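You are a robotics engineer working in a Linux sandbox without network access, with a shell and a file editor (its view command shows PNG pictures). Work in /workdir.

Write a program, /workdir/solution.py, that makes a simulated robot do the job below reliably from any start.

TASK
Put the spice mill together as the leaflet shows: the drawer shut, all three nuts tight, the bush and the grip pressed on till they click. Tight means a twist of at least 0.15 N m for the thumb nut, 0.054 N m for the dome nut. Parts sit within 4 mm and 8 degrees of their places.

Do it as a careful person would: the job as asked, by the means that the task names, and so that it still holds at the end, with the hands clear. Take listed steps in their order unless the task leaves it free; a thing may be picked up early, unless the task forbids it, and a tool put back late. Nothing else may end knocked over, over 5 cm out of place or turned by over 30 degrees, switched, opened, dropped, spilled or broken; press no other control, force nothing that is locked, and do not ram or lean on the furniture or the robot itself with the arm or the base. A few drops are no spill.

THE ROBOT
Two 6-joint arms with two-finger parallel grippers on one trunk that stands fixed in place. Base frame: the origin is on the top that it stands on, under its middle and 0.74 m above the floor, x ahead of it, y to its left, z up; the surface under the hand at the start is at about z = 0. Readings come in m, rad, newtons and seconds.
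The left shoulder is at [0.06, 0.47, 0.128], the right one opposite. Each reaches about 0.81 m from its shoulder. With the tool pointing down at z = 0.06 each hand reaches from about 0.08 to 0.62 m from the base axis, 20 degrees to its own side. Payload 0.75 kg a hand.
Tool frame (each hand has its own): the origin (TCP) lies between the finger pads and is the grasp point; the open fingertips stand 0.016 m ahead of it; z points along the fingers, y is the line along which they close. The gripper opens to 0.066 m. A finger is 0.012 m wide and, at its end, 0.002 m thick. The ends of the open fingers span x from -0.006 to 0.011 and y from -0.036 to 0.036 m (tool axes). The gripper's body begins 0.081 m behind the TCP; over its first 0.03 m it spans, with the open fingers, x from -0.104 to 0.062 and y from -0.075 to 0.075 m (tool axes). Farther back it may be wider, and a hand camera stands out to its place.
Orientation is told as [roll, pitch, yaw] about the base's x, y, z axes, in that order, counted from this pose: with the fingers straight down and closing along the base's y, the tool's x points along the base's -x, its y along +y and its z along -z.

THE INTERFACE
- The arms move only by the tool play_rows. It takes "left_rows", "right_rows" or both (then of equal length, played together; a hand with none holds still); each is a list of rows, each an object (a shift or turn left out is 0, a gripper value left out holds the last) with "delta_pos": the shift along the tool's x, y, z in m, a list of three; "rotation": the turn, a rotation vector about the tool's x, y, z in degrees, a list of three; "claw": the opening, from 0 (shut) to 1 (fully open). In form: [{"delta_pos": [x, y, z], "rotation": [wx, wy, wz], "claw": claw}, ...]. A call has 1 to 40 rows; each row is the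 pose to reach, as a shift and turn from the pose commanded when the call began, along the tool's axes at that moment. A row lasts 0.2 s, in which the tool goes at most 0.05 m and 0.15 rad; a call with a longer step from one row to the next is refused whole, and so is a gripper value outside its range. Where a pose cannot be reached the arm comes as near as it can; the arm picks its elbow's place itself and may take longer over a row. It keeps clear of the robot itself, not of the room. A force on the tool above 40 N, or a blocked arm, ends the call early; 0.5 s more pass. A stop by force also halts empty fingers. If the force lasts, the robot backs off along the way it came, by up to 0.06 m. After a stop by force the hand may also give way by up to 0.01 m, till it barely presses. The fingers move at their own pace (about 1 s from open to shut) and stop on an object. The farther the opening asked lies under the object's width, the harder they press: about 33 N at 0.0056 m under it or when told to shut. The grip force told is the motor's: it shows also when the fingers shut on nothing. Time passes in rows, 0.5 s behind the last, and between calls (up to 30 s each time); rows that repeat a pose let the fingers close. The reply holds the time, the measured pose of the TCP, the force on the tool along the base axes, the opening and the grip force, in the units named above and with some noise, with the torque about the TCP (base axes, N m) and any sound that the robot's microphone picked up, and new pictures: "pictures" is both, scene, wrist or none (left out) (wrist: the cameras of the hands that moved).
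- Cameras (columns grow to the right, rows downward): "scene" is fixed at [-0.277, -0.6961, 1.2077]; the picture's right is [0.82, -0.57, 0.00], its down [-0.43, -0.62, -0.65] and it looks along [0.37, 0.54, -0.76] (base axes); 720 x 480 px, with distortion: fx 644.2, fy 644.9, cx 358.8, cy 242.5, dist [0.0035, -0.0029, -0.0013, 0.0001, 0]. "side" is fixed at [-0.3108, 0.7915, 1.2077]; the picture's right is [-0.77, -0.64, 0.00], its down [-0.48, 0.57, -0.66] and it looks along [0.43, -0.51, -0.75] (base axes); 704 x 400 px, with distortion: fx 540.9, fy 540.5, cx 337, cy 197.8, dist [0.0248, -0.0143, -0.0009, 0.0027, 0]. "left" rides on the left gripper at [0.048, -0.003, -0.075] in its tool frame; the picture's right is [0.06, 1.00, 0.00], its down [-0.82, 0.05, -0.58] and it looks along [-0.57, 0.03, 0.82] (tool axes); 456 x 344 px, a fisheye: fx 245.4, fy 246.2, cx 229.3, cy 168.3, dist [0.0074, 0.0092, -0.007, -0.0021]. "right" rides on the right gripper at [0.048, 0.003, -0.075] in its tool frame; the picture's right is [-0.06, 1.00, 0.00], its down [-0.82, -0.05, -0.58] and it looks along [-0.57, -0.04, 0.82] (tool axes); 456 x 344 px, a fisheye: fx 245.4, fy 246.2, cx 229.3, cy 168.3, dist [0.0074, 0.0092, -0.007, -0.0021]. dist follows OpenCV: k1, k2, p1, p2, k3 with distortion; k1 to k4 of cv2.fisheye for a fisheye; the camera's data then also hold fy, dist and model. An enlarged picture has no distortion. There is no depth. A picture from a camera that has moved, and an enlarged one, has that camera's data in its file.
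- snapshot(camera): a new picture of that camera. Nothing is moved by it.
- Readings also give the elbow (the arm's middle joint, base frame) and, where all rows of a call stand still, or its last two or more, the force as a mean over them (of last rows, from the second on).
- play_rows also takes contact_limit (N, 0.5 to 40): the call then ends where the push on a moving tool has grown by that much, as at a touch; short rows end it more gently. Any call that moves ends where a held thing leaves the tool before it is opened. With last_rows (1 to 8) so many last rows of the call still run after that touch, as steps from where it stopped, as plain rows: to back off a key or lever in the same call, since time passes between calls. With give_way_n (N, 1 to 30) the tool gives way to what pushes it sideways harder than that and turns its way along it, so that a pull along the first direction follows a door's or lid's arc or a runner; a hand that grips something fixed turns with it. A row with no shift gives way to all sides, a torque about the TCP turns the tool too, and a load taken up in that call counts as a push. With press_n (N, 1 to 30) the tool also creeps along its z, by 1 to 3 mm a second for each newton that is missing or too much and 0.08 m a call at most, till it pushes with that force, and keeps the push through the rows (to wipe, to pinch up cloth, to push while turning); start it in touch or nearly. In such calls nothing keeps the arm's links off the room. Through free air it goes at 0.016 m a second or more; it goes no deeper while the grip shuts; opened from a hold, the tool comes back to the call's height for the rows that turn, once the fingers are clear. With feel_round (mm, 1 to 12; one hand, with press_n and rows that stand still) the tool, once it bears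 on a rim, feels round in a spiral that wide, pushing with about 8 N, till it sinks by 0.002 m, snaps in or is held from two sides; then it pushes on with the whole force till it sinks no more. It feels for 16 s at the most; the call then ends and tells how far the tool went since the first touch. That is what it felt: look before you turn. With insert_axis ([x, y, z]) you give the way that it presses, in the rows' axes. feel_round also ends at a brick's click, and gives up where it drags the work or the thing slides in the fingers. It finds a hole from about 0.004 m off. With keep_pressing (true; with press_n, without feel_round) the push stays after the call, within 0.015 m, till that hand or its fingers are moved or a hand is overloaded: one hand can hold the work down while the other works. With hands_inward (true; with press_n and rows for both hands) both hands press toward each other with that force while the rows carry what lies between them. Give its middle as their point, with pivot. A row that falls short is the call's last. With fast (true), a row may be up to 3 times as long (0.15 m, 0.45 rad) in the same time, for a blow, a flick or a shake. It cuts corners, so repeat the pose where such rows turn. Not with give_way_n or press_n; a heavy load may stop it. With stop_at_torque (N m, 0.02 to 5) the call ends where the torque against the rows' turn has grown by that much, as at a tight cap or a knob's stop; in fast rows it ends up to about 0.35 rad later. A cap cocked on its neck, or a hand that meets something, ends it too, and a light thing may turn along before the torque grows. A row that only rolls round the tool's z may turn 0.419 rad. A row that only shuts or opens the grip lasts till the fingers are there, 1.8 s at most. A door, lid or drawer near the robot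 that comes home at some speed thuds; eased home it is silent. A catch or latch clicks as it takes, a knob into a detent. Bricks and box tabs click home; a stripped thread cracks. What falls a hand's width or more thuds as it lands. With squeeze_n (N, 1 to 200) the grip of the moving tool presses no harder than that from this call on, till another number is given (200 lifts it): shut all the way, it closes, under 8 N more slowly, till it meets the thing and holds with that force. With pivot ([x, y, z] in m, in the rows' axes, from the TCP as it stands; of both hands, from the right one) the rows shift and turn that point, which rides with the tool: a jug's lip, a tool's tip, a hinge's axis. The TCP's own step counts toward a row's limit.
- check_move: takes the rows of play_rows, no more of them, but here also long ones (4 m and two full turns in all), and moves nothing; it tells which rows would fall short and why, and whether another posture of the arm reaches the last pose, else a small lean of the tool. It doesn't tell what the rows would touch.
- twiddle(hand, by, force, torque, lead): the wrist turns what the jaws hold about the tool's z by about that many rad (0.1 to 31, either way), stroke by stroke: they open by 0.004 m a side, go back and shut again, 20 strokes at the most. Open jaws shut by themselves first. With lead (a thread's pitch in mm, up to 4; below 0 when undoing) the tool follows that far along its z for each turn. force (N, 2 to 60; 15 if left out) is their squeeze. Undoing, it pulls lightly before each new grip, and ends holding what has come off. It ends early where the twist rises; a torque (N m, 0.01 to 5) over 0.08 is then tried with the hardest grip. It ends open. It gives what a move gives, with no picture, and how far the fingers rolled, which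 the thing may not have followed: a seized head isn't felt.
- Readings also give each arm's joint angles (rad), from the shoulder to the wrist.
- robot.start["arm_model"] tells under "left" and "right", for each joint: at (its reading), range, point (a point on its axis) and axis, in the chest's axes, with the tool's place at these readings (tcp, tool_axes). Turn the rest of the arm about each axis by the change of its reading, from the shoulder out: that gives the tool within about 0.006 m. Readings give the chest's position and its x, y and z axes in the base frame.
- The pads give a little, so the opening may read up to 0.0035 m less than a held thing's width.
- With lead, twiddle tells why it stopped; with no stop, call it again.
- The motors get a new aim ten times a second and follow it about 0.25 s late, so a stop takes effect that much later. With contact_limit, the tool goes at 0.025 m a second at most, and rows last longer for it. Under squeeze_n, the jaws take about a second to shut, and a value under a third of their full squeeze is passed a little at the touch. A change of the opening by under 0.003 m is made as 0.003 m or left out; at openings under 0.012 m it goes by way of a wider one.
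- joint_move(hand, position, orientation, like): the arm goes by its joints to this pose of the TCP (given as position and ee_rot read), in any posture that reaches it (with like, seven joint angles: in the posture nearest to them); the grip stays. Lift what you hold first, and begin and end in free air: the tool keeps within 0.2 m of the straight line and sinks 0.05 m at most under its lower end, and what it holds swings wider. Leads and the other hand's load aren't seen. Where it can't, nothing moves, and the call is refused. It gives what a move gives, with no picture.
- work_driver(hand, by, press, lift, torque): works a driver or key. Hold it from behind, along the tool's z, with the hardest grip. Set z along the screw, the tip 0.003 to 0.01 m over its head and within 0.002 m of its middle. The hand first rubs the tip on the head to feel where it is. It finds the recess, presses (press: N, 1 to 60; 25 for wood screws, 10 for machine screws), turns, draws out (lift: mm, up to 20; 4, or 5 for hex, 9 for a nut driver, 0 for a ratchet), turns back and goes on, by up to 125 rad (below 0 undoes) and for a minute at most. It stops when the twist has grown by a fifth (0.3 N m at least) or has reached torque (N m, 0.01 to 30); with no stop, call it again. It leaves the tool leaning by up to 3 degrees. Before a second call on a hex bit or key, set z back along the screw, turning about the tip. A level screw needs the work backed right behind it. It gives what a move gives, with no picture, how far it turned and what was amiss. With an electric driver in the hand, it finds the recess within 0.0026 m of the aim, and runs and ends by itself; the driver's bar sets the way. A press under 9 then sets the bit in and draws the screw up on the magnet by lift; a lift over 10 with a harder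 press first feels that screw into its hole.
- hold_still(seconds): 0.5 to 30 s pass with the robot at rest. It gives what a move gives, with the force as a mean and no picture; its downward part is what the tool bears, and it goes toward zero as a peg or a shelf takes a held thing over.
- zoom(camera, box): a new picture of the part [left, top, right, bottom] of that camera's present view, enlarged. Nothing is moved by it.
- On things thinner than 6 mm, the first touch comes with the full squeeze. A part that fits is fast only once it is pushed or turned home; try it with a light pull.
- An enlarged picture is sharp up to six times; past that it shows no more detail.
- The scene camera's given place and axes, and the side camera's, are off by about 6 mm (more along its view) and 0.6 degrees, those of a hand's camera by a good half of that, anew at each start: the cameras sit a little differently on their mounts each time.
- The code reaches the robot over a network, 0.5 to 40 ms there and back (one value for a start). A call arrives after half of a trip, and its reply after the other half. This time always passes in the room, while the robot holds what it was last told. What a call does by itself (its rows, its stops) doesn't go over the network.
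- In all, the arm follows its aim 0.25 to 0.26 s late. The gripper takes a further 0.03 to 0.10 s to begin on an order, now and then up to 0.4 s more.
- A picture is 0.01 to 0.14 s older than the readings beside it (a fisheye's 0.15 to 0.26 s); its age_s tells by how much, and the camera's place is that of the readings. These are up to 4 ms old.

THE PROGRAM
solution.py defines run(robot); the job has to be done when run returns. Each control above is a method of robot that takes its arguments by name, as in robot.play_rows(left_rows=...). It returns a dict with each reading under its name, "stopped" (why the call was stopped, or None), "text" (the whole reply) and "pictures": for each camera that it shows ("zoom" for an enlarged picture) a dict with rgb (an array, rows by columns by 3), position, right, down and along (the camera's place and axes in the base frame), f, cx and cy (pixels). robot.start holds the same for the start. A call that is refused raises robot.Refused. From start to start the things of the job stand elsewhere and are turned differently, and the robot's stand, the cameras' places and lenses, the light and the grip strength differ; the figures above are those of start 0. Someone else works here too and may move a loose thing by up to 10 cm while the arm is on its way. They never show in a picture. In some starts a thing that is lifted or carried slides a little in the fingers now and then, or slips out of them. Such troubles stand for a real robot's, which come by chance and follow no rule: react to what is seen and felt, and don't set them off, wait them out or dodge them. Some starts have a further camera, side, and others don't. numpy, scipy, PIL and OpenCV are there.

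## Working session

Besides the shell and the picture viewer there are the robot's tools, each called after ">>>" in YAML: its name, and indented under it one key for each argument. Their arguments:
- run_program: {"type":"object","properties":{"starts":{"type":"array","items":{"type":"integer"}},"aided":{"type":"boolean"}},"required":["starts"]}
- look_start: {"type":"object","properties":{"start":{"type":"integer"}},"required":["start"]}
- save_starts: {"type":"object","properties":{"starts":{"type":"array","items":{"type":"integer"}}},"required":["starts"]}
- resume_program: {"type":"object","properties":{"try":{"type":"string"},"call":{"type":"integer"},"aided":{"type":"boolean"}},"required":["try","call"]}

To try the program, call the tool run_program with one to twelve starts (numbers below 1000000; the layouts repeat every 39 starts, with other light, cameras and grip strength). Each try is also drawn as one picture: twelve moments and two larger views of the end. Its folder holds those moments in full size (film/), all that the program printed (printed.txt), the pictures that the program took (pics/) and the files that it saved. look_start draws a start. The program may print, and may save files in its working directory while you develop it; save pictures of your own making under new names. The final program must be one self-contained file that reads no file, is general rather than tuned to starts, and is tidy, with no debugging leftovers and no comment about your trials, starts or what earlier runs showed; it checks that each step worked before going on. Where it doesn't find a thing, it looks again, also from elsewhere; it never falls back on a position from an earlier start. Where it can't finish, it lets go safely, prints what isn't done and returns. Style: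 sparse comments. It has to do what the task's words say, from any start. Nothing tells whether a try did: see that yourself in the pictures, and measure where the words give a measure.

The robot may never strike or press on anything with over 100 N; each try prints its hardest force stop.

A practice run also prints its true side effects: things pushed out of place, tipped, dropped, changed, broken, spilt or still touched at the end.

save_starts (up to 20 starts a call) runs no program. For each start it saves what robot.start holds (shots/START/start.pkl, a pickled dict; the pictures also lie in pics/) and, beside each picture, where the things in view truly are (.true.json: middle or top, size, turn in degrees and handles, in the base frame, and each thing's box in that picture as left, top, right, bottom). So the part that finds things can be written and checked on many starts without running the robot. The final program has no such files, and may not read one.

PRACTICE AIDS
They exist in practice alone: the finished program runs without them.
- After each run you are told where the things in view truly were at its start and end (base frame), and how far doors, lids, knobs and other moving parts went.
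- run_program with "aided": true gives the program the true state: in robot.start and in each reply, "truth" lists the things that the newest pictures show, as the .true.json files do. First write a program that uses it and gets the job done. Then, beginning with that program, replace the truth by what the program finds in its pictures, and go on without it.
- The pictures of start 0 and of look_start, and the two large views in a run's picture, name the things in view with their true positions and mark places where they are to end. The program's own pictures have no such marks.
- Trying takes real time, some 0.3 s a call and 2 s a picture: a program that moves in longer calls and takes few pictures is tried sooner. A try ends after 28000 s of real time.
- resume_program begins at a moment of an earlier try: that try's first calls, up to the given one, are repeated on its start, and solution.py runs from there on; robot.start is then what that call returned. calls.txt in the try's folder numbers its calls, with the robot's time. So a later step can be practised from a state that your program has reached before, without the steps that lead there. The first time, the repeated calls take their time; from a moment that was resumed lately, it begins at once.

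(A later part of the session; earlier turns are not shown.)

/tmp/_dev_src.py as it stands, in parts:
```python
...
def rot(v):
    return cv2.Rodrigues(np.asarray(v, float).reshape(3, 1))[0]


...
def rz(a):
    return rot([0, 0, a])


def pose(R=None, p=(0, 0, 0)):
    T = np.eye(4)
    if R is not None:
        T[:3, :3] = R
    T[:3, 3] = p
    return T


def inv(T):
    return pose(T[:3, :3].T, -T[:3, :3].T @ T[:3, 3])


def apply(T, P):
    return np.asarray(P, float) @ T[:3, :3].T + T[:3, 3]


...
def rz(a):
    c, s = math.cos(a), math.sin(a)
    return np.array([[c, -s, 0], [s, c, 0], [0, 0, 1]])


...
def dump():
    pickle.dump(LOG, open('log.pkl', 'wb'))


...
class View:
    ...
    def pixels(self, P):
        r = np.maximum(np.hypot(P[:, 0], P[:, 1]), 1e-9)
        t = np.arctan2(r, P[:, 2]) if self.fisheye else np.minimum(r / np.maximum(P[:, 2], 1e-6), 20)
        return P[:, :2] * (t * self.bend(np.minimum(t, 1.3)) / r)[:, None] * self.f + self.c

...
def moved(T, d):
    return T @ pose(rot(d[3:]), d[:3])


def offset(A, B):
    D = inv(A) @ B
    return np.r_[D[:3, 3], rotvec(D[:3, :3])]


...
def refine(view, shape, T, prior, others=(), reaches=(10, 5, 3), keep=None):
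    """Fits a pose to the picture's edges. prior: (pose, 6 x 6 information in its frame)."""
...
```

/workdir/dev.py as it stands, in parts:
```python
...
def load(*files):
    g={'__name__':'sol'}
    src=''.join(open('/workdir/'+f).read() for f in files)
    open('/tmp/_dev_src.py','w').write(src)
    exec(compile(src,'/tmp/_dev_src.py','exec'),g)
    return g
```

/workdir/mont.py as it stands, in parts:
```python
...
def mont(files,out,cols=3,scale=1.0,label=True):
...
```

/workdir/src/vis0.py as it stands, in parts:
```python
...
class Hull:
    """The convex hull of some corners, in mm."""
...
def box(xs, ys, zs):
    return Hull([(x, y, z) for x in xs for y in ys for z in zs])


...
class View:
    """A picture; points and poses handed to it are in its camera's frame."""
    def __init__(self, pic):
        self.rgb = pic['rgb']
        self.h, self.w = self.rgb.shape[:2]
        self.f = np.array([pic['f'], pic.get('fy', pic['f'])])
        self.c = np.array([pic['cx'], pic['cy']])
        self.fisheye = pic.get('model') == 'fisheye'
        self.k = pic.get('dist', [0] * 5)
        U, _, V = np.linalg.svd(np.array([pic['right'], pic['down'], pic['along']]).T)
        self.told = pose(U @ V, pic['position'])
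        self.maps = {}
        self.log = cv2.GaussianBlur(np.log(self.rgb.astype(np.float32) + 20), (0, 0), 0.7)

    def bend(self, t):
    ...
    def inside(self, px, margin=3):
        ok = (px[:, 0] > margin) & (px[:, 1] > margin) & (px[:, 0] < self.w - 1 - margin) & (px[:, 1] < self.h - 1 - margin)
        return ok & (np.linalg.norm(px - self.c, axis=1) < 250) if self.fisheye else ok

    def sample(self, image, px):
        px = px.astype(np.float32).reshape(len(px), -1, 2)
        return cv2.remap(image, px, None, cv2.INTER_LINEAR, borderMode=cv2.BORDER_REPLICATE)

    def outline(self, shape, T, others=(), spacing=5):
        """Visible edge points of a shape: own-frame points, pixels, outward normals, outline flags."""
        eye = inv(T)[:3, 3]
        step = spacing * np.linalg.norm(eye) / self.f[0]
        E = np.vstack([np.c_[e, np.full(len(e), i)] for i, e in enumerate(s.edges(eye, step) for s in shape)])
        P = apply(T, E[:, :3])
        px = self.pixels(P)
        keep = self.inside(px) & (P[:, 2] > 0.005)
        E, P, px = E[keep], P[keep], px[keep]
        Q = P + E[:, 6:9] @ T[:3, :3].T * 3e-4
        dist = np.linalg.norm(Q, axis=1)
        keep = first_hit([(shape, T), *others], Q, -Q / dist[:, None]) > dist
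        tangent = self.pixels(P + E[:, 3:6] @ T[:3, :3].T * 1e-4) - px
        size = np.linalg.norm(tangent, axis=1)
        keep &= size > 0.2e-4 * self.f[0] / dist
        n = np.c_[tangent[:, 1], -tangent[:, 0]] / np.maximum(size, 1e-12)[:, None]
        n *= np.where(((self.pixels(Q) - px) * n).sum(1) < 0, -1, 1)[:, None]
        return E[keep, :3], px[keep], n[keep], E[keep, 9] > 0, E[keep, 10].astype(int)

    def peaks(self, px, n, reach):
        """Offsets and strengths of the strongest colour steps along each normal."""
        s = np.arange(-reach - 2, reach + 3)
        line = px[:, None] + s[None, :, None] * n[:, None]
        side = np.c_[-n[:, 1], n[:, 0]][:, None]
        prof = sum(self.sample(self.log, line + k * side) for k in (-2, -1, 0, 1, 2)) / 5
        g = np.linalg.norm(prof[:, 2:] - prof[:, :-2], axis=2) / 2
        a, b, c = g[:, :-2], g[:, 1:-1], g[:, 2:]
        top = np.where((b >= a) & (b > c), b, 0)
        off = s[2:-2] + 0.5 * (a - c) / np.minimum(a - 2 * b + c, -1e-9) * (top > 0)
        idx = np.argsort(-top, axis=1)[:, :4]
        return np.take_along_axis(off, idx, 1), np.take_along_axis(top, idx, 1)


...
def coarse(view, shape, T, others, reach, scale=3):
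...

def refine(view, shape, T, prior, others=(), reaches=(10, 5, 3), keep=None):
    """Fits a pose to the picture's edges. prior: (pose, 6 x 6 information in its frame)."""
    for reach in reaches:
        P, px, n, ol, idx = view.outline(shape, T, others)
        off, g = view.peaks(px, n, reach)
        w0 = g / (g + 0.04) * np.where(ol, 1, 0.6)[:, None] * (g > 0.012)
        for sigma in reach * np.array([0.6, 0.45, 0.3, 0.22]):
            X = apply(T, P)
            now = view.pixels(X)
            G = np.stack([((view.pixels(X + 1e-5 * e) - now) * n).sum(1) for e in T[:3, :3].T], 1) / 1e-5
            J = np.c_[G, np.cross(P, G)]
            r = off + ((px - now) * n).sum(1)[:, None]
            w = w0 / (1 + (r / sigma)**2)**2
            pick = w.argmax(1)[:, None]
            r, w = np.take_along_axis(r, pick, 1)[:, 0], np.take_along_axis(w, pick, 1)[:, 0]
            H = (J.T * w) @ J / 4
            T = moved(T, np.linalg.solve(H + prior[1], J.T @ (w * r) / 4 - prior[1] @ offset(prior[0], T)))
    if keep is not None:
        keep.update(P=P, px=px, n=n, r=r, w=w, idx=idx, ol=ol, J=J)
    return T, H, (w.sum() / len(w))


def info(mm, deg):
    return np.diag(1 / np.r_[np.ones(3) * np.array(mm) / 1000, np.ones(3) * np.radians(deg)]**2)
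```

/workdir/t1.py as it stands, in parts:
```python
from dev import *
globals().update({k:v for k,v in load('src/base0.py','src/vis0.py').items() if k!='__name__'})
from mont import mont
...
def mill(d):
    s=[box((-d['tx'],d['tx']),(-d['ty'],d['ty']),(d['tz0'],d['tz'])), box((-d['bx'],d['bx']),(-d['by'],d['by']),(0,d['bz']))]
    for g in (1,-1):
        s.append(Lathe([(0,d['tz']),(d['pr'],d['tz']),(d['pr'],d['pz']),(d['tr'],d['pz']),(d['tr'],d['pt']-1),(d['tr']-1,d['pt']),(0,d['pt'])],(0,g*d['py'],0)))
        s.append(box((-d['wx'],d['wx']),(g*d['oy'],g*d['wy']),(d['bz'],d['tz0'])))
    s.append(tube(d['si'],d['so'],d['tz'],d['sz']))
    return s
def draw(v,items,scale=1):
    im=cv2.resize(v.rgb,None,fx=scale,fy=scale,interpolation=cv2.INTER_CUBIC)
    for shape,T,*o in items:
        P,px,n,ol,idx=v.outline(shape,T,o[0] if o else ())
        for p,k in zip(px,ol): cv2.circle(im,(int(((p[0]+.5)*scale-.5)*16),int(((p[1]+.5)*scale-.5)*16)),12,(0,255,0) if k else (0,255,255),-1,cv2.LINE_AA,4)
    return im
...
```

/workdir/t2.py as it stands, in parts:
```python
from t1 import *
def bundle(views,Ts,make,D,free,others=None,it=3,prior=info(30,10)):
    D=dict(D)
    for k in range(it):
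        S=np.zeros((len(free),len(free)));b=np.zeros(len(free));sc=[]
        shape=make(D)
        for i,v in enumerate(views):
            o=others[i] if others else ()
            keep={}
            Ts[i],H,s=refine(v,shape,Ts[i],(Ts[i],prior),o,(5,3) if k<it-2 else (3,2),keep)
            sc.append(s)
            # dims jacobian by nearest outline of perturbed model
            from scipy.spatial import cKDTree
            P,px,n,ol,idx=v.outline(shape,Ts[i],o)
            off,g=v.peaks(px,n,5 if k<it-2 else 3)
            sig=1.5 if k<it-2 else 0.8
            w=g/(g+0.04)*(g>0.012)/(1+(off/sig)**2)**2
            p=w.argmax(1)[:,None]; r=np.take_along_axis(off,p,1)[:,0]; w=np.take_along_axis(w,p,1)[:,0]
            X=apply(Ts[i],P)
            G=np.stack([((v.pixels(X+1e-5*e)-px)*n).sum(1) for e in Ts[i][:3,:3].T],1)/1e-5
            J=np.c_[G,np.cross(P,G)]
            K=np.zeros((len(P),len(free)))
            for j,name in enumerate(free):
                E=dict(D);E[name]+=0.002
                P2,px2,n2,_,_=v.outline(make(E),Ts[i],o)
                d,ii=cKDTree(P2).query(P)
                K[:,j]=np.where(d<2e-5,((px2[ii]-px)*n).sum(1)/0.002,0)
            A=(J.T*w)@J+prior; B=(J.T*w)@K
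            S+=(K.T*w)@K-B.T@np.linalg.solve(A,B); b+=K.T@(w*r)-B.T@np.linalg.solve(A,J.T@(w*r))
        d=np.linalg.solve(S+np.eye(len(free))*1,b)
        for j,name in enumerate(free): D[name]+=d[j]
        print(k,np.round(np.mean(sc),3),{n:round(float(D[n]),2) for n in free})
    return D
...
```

View /workdir/v/a.png

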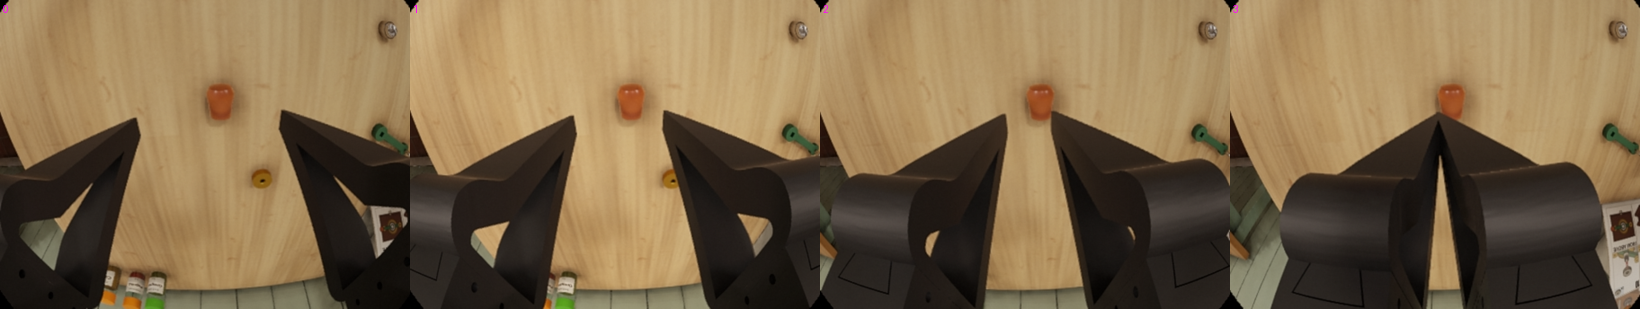

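```bash
cd /workdir; python3 - <<'EOF'
import re
s=open('src/vis0.py').read()
s=s.replace("""        prof = sum(self.sample(self.log, line + k * side) for k in (-2, -1, 0, 1, 2)) / 5
        g = np.linalg.norm(prof[:, 2:] - prof[:, :-2], axis=2) / 2
        a, b, c = g[:, :-2], g[:, 1:-1], g[:, 2:]
        top = np.where((b >= a) & (b > c), b, 0)
""","""        prof = sum(self.sample(self.smooth, line + k * side) for k in (-2, -1, 0, 1, 2)) / 5
        g = np.linalg.norm(prof[:, 2:] - prof[:, :-2], axis=2) / 2
        a, b, c = g[:, :-2], g[:, 1:-1], g[:, 2:]
        top = np.where((b >= a) & (b > c), b, 0) / (prof[:, 2:-2].mean(2) + 20)
""")
s=s.replace("""        self.log = cv2.GaussianBlur(np.log(self.rgb.astype(np.float32) + 20), (0, 0), 0.7)
""","""        self.smooth = cv2.GaussianBlur(self.rgb.astype(np.float32), (0, 0), 0.7)
        self.log = np.log(self.smooth + 20)
""")
s=s.replace("""    def outline(self, shape, T, others=(), spacing=5):""","""    def outline(self, shape, T, others=(), spacing=5, only=False):""")
s=s.replace("""        keep = self.inside(px) & (P[:, 2] > 0.005)
""","""        keep = self.inside(px) & (P[:, 2] > 0.005) & ((E[:, 9] > 0) | (not only))
""")
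s=s.replace("reaches=(10, 5, 3), keep=None):","reaches=(10, 5, 3), keep=None, only=False):").replace("P, px, n, ol, idx = view.outline(shape, T, others)","P, px, n, ol, idx = view.outline(shape, T, others, only=only)")
open('src/vis0.py','w').write(s)
s=open('t2.py').read()
s=s.replace("def bundle(views,Ts,make,D,free,others=None,it=3,prior=info(30,10)):","def bundle(views,Ts,make,D,free,others=None,it=3,prior=info(30,10),extra=None,wide=5,only=False):")
s=s.replace("        shape=make(D)\n","")
s=s.replace("            keep={}\n","            keep={}; ex=extra[i] if extra else (); shape=make(D,*ex)\n")
s=s.replace("make(E),Ts[i],o)","make(E,*ex),Ts[i],o,only=only)").replace("v.outline(shape,Ts[i],o)","v.outline(shape,Ts[i],o,only=only)").replace("(3,2),keep)","(3,2),keep,only)")
s=s.replace("v.peaks(px,n,5 if","v.peaks(px,n,wide if").replace("sig=1.5 if","sig=wide*0.3 if")
s=s.replace("        print(k,","        if k in (it-3,it-1): print(k,")
open('t2.py','w').write(s)
EOF
cat > t5.py <<'EOF'
from t2 import *
MOUNT={'left':pose(rot(np.radians([-28.09,-26.46,83.63])),[0.0479,-0.00295,-0.07475]),'right':pose(rot(np.radians([-26.87,-28.54,90.21])),[0.0479,0.0028,-0.0757])}
F=dict(tw=5.2,y0=0.3,tt=1.5,z1=-32,xn=22,xf=22,yi=2.2,yo=24,z2=-52,xn2=31,xf2=30,yi2=3.5,yo2=27)
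def fingers(d,op):
    s=[]
    for g in (1,-1):
        y=op*500+d['y0']
        A=[(x,g*(y+t),16) for x in (-d['tw'],d['tw']) for t in (0,d['tt'])]
        B=[(x,g*(y+t),d['z1']) for x in (-d['xf'],d['xn']) for t in (d['yi'],d['yo'])]
        C=[(x,g*(y+t),d['z2']) for x in (-d['xf2'],d['xn2']) for t in (d['yi2'],d['yo2'])]
        s+=[Hull(A+B),Hull(B+C),box((-26,26),(g*(y+6),g*(y+28)),(-85,d['z2']))]
    return s
if __name__=='__main__':
    views=[];Ts=[];ex=[]
    for st in (0,39):
      L=pickle.load(open(f'runs/009_start{st}/log.pkl','rb'))
      for l in L:
        if l['tag'] in('fzoom','fsnap','ozoom'):
            v=View(l['pic']); T0=inv(v.told)@l['T'] if l['tag']=='ozoom' else inv(MOUNT[l['side']])
            sh=fingers(F,l['opening'])
            T,s=coarse(v,[sh[0],sh[3]],T0,(),70 if l['tag']=='ozoom' else 30,2)
            if l['tag']!='ozoom': T=pose(T0[:3,:3],T[:3,3])
            views.append(v);Ts.append(T);ex.append((l['opening'],))
    ims=[draw(v,[(fingers(F,*e),T)]) for v,T,e in zip(views,Ts,ex)]
    mont(ims[8:20],'v/a.png',4,0.85)
EOF
time python3 t5.py
```

```text
real	0m2.462s
user	0m2.306s
sys	0m0.314s
```

View /workdir/v/a.png

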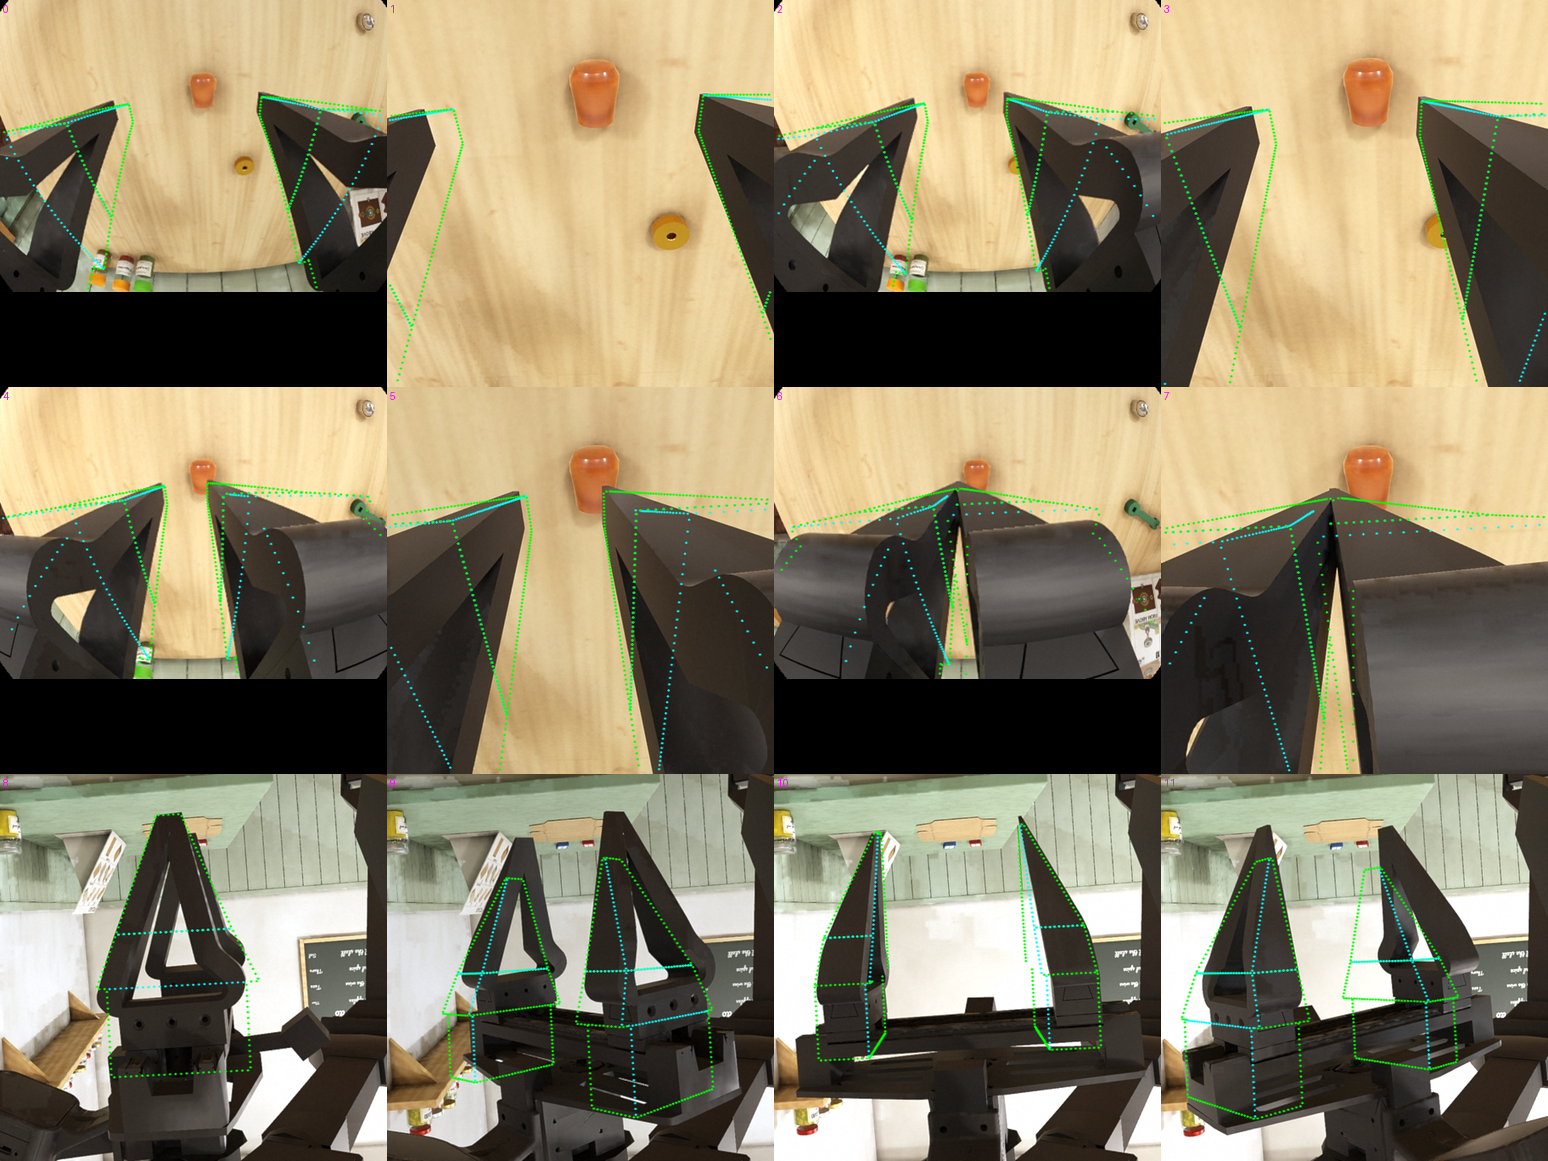

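```bash
cd /workdir; cat > t5.py <<'EOF'
from t2 import *
from scipy.optimize import least_squares
MOUNT={'left':pose(rot(np.radians([-28.09,-26.46,83.63])),[0.0479,-0.00295,-0.07475]),'right':pose(rot(np.radians([-26.87,-28.54,90.21])),[0.0479,0.0028,-0.0757])}
F=dict(tw=5.2,y0=0.3,tt=1.5,z1=-40,xn=19,xf=24,yi=6,yo=25,cx=20,cz=-52,cr=8,c0=8,c1=27)
def fingers(d,op):
    s=[]
    for g in (1,-1):
        y=op*500+d['y0']
        A=[(x,g*(y+t),16) for x in (-d['tw'],d['tw']) for t in (0,d['tt'])]
        B=[(x,g*(y+t),d['z1']) for x in (-d['xf'],d['xn']) for t in (d['yi'],d['yo'])]
        C=[(d['cx']+d['cr']*math.cos(a),g*(y+t),d['cz']+d['cr']*math.sin(a)) for a in (0,0.6,1.2) for t in (d['c0'],d['c1'])]+[(x,g*(y+t),z) for x,z in ((-29,-52),(-24,-40),(d['xn']-4,-40),(-24,-85),(22,-85)) for t in (d['c0'],d['c1'])]
        s+=[Hull(A+B),Hull(C)]
    return s
if __name__=='__main__':
    views=[];ex=[];grp=[]
    for st in (0,39):
      L=pickle.load(open(f'runs/009_start{st}/log.pkl','rb'))
      for l in L:
        if l['tag'] in('fzoom','fsnap') and l['side']=='right':
            views.append(View(l['pic']));ex.append((l['opening'],));grp.append(st//39)
    # silhouette fit on masks
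    masks=[]
    for v in views:
        m=(v.rgb.astype(int).sum(2)<230).astype(np.uint8); m=cv2.morphologyEx(m,cv2.MORPH_OPEN,np.ones((3,3)))
        sd=cv2.distanceTransform(1-m,cv2.DIST_L2,5)-cv2.distanceTransform(m,cv2.DIST_L2,5)
        masks.append(sd)
    names=['y0','tt','xn','xf','yi','yo']
    def res(x):
        d=dict(F);d.update(zip(names,x[:6]));out=[]
        for v,e,g,sd in zip(views,ex,grp,masks):
            if e[0]<0.015: continue
            M=MOUNT['right']@pose(rot(x[9+6*g:12+6*g]*0.01),x[6+6*g:9+6*g]*0.001);T=inv(M)
            for s in (1,-1):
                y=e[0]*500+d['y0']; t=np.linspace(0,1,14)[:,None]
                a=np.array([d['tw'],s*(y+d['tt']),16]);b=np.array([d['xn'],s*(y+d['yo']),-40])
                c=np.array([-d['tw'],s*y,16]);f=np.array([-d['xf'],s*(y+d['yi']),-40])
                P=np.vstack([a+(b-a)*t*0.5,c+(f-c)*t*0.9,c+(np.array([d['tw'],s*y,16])-c)*t])/1000
                px=v.pixels(apply(T,P)); out.append(v.sample(sd,px)[:,0]*v.inside(px))
        return np.r_[np.concatenate(out),x[9:12]*3,x[15:18]*3,x[6:9]*0.1,x[12:15]*0.1]
    x=np.r_[[F[n] for n in names],[-3,4,2,0,0,0,0,0,0,0,0,0]]
    x=least_squares(res,x,loss='soft_l1',diff_step=None,x_scale=1,jac=lambda x:np.stack([(res(x+e*0.1)-res(x-e*0.1))/0.2 for e in np.eye(len(x))],1)).x
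    print(x.round(2),np.median(np.abs(res(x))))
    F.update(zip(names,x[:6]))
    Ts=[inv(MOUNT['right']@pose(rot(x[9+6*g:12+6*g]*0.01),x[6+6*g:9+6*g]*0.001)) for g in grp]
    ims=[draw(v,[(fingers(F,*e),T)]) for v,T,e in zip(views,Ts,ex)]
    mont(ims[:8],'v/a.png',4,0.85)
EOF
time python3 t5.py
```

```text
[ 0.62  1.8  24.89 18.67  3.96 -0.21  2.36 -2.46  9.31 -4.54  1.99 -1.36
 -0.81  0.15  0.86  0.27 -0.28  0.1 ] 1.365234375
real	0m8.097s
user	0m14.330s
sys	0m0.140s
```

View /workdir/v/a.png

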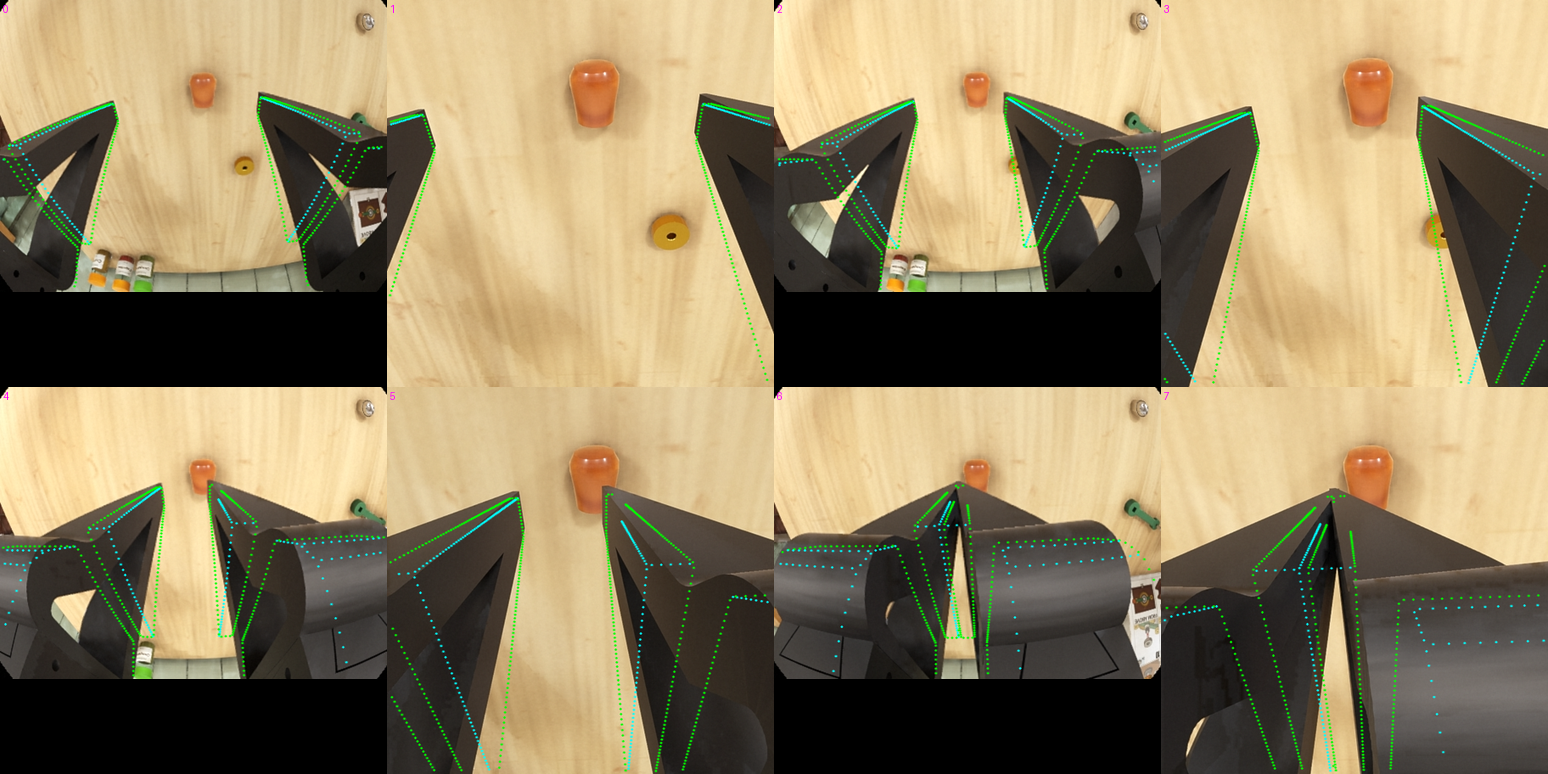

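```bash
cd /workdir; sed -i 's/m=(v.rgb.astype(int).sum(2)<230).astype(np.uint8)/m=((v.rgb[...,0].astype(int)-v.rgb[...,2]<42)\&(v.rgb[...,0]<150)).astype(np.uint8)/; s/c+(f-c)\*t\*0.9/c+(f-c)*t*0.7/' t5.py; python3 t5.py
```

```text
[ 5.900e-01  7.000e-01  1.797e+01  2.250e+01  4.450e+00  2.111e+01
  4.330e+00  3.220e+00  9.070e+00 -4.800e-01  9.000e-02 -9.000e-02
 -8.100e-01  5.500e-01  2.370e+00  1.040e+00 -3.000e-01  2.000e-02] 0.75
```

View /workdir/v/a.png

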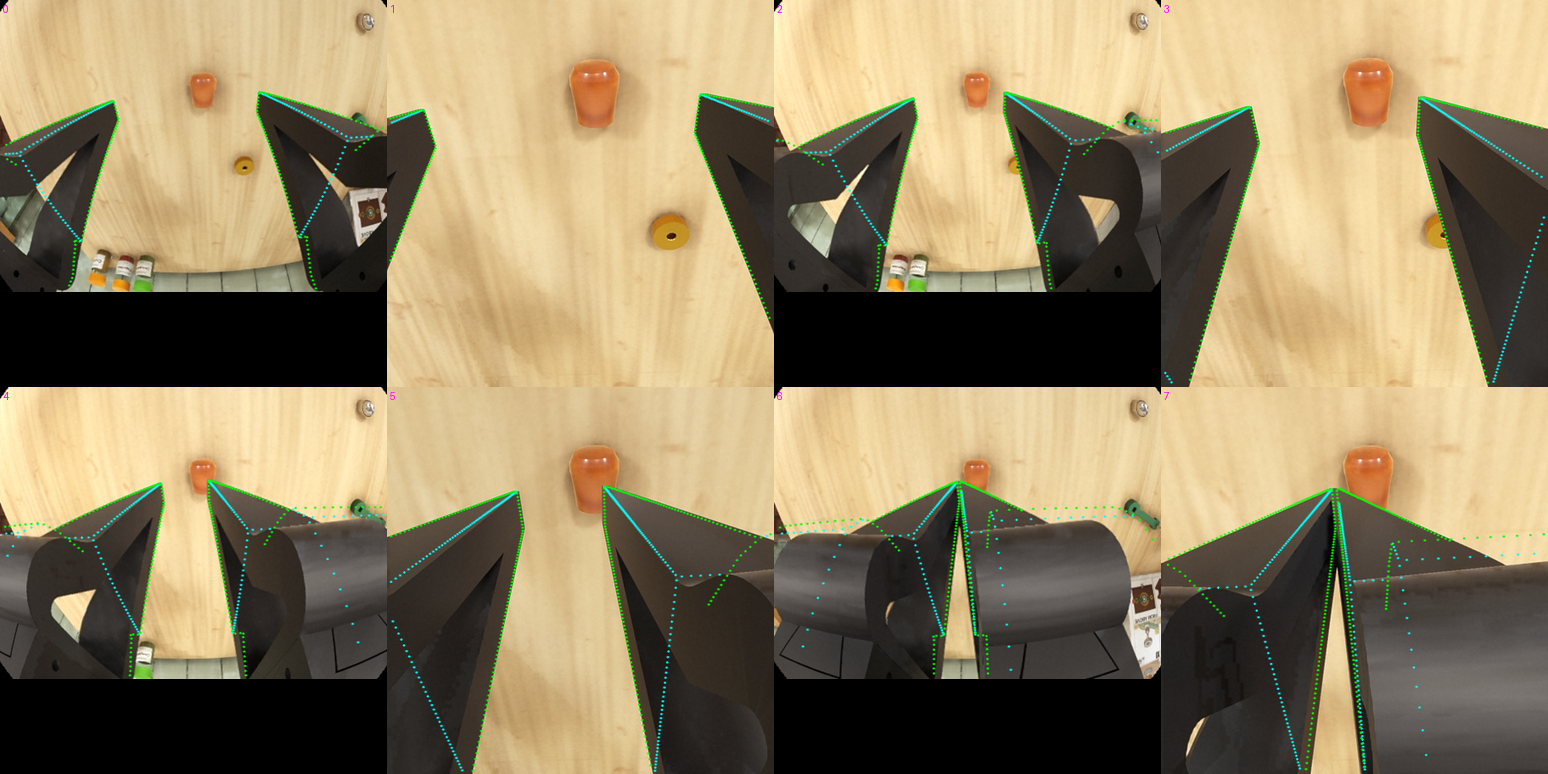

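```bash
cd /workdir; cat > t6.py <<'EOF'
from t5 import *
F.update(y0=0.6,tt=1.0,xn=18,xf=22.5,yi=4.45,yo=21,cx=17.5,c0=5.5,c1=22)
D.update(tx=57.9,ty=78.9,tz=88,tz0=76,bx=67,by=84.3,bz=12,pr=7,pz=132.5,pt=151.2,so=28,si=23,sz=94.3,wx=46.2,wy=57,oy=29.3)
def cal_mount(v,side,op):
    sh=fingers(F,op);bl=[sh[0],sh[2]];oth=[sh[1],sh[3]]
    best=[]
    for dz in (-0.012,-0.008,-0.004,0,0.004,0.008,0.012):
        T0=inv(MOUNT[side]@pose(None,[0,0,dz]))
        T,s=coarse(v,bl,T0,[(oth,T0)],35,2); T=pose(T0[:3,:3],T[:3,3])
        T,H,s=refine(v,bl,T,(inv(MOUNT[side]),info(6,0.4)),[(oth,T)],(6,3,2),only=True)
        best.append((s,T))
    return inv(max(best,key=lambda b:b[0])[1]),max(b[0] for b in best)
if __name__=='__main__':
  out={}
  W=pose(rz(0),[0.335,0,0]); sh=mill(D); fi=fingers(F,0.0659)
  for st in (0,39,78):
    L=pickle.load(open(f'runs/008_start{st}/log.pkl','rb'))
    for side in('left','right'):
        sn=[l for l in L if l['tag']=='snap' and l['side']==side]
        ms=[cal_mount(View(l['pic']),side,0.0659) for l in sn[:5]]
        o=np.array([offset(MOUNT[side],m[0]) for m in ms]); M=moved(MOUNT[side],np.median(o,0))
        print(st,side,(np.median(o,0)*[1e3,1e3,1e3,57,57,57]).round(2),(o.std(0)*[1e3,1e3,1e3,57,57,57]).round(2))
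        rows=[];ims=[]
        for l in L:
          if l['tag']=='zoom' and l['side']==side:
            v=View(l['pic']); T0=inv(v.told)@W; oth=[(fi,inv(M))]
            c=[]
            for dz in (-0.015,0,0.015):
              for a in (-0.06,0,0.06):
                T,s=coarse(v,sh,pose(rz(a),[0,0,dz])@T0,oth,70)
                c.append((s,T))
            c.sort(key=lambda b:-b[0])
            T,H,s=max((refine(v,sh,T,(T0,info(30,6)),oth,(10,6,4,3,2)) for _,T in c[:3]),key=lambda r:r[2])
            rows.append(dict(T=T,H=H,s=s,told=v.told,l={k:l[k] for k in l if k!='pic'}))
            ims.append(draw(v,[(sh,T,oth)]))
        out[st,side]=(M,rows)
        print([round(float(r['s']),2) for r in rows])
  pickle.dump(out,open('v/millfits.pkl','wb'))
EOF
time python3 t6.py
```

```text
0 left [ 3.47  2.1   1.56 -0.12  0.07  0.22] [0.03 0.05 0.05 0.02 0.01 0.01]
[0.28, 0.32, 0.29, 0.27, 0.28, 0.33, 0.26, 0.26, 0.32, 0.27, 0.31, 0.23, 0.27, 0.32, 0.3, 0.25, 0.32, 0.29, 0.27, 0.34, 0.29, 0.2]
0 right [ 4.61  3.31  8.74 -0.29  0.02 -0.08] [0.05 0.09 0.06 0.05 0.03 0.02]
[0.35, 0.37, 0.33, 0.34, 0.36, 0.37, 0.33, 0.33, 0.37, 0.38, 0.3, 0.35, 0.37, 0.36, 0.35, 0.36, 0.29, 0.34, 0.35, 0.41, 0.41, 0.38]
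39 left [ 2.26  1.51 -0.86 -0.11  0.03 -0.08] [0.03 0.03 0.06 0.01 0.02 0.01]
[0.3, 0.33, 0.32, 0.29, 0.28, 0.34, 0.32, 0.28, 0.41, 0.29, 0.31, 0.28, 0.28, 0.37, 0.32, 0.27, 0.35, 0.3, 0.27, 0.37, 0.31, 0.22]
39 right [-0.89 -0.15  1.96 -0.05 -0.02 -0.01] [0.01 0.03 0.05 0.01 0.01 0.02]
[0.35, 0.35, 0.31, 0.32, 0.36, 0.36, 0.36, 0.34, 0.37, 0.34, 0.28, 0.29, 0.36, 0.37, 0.34, 0.37, 0.28, 0.27, 0.35, 0.42, 0.36, 0.36]
78 left [-0.91  5.64  4.8  -0.29 -0.02  0.23] [0.03 0.12 0.05 0.06 0.01 0.03]
[0.34, 0.35, 0.27, 0.31, 0.31, 0.34, 0.36, 0.32, 0.38, 0.31, 0.27, 0.28, 0.29, 0.4, 0.34, 0.27, 0.38, 0.32, 0.28, 0.39, 0.35, 0.25]
78 right [ 2.75 -0.38 -0.41  0.04  0.08  0.25] [0.03 0.01 0.04 0.01 0.02 0.01]
[0.3, 0.33, 0.29, 0.3, 0.33, 0.33, 0.32, 0.32, 0.33, 0.32, 0.24, 0.34, 0.33, 0.34, 0.32, 0.32, 0.24, 0.29, 0.31, 0.37, 0.34, 0.33]
real	0m28.110s
user	0m28.033s
sys	0m0.240s
```

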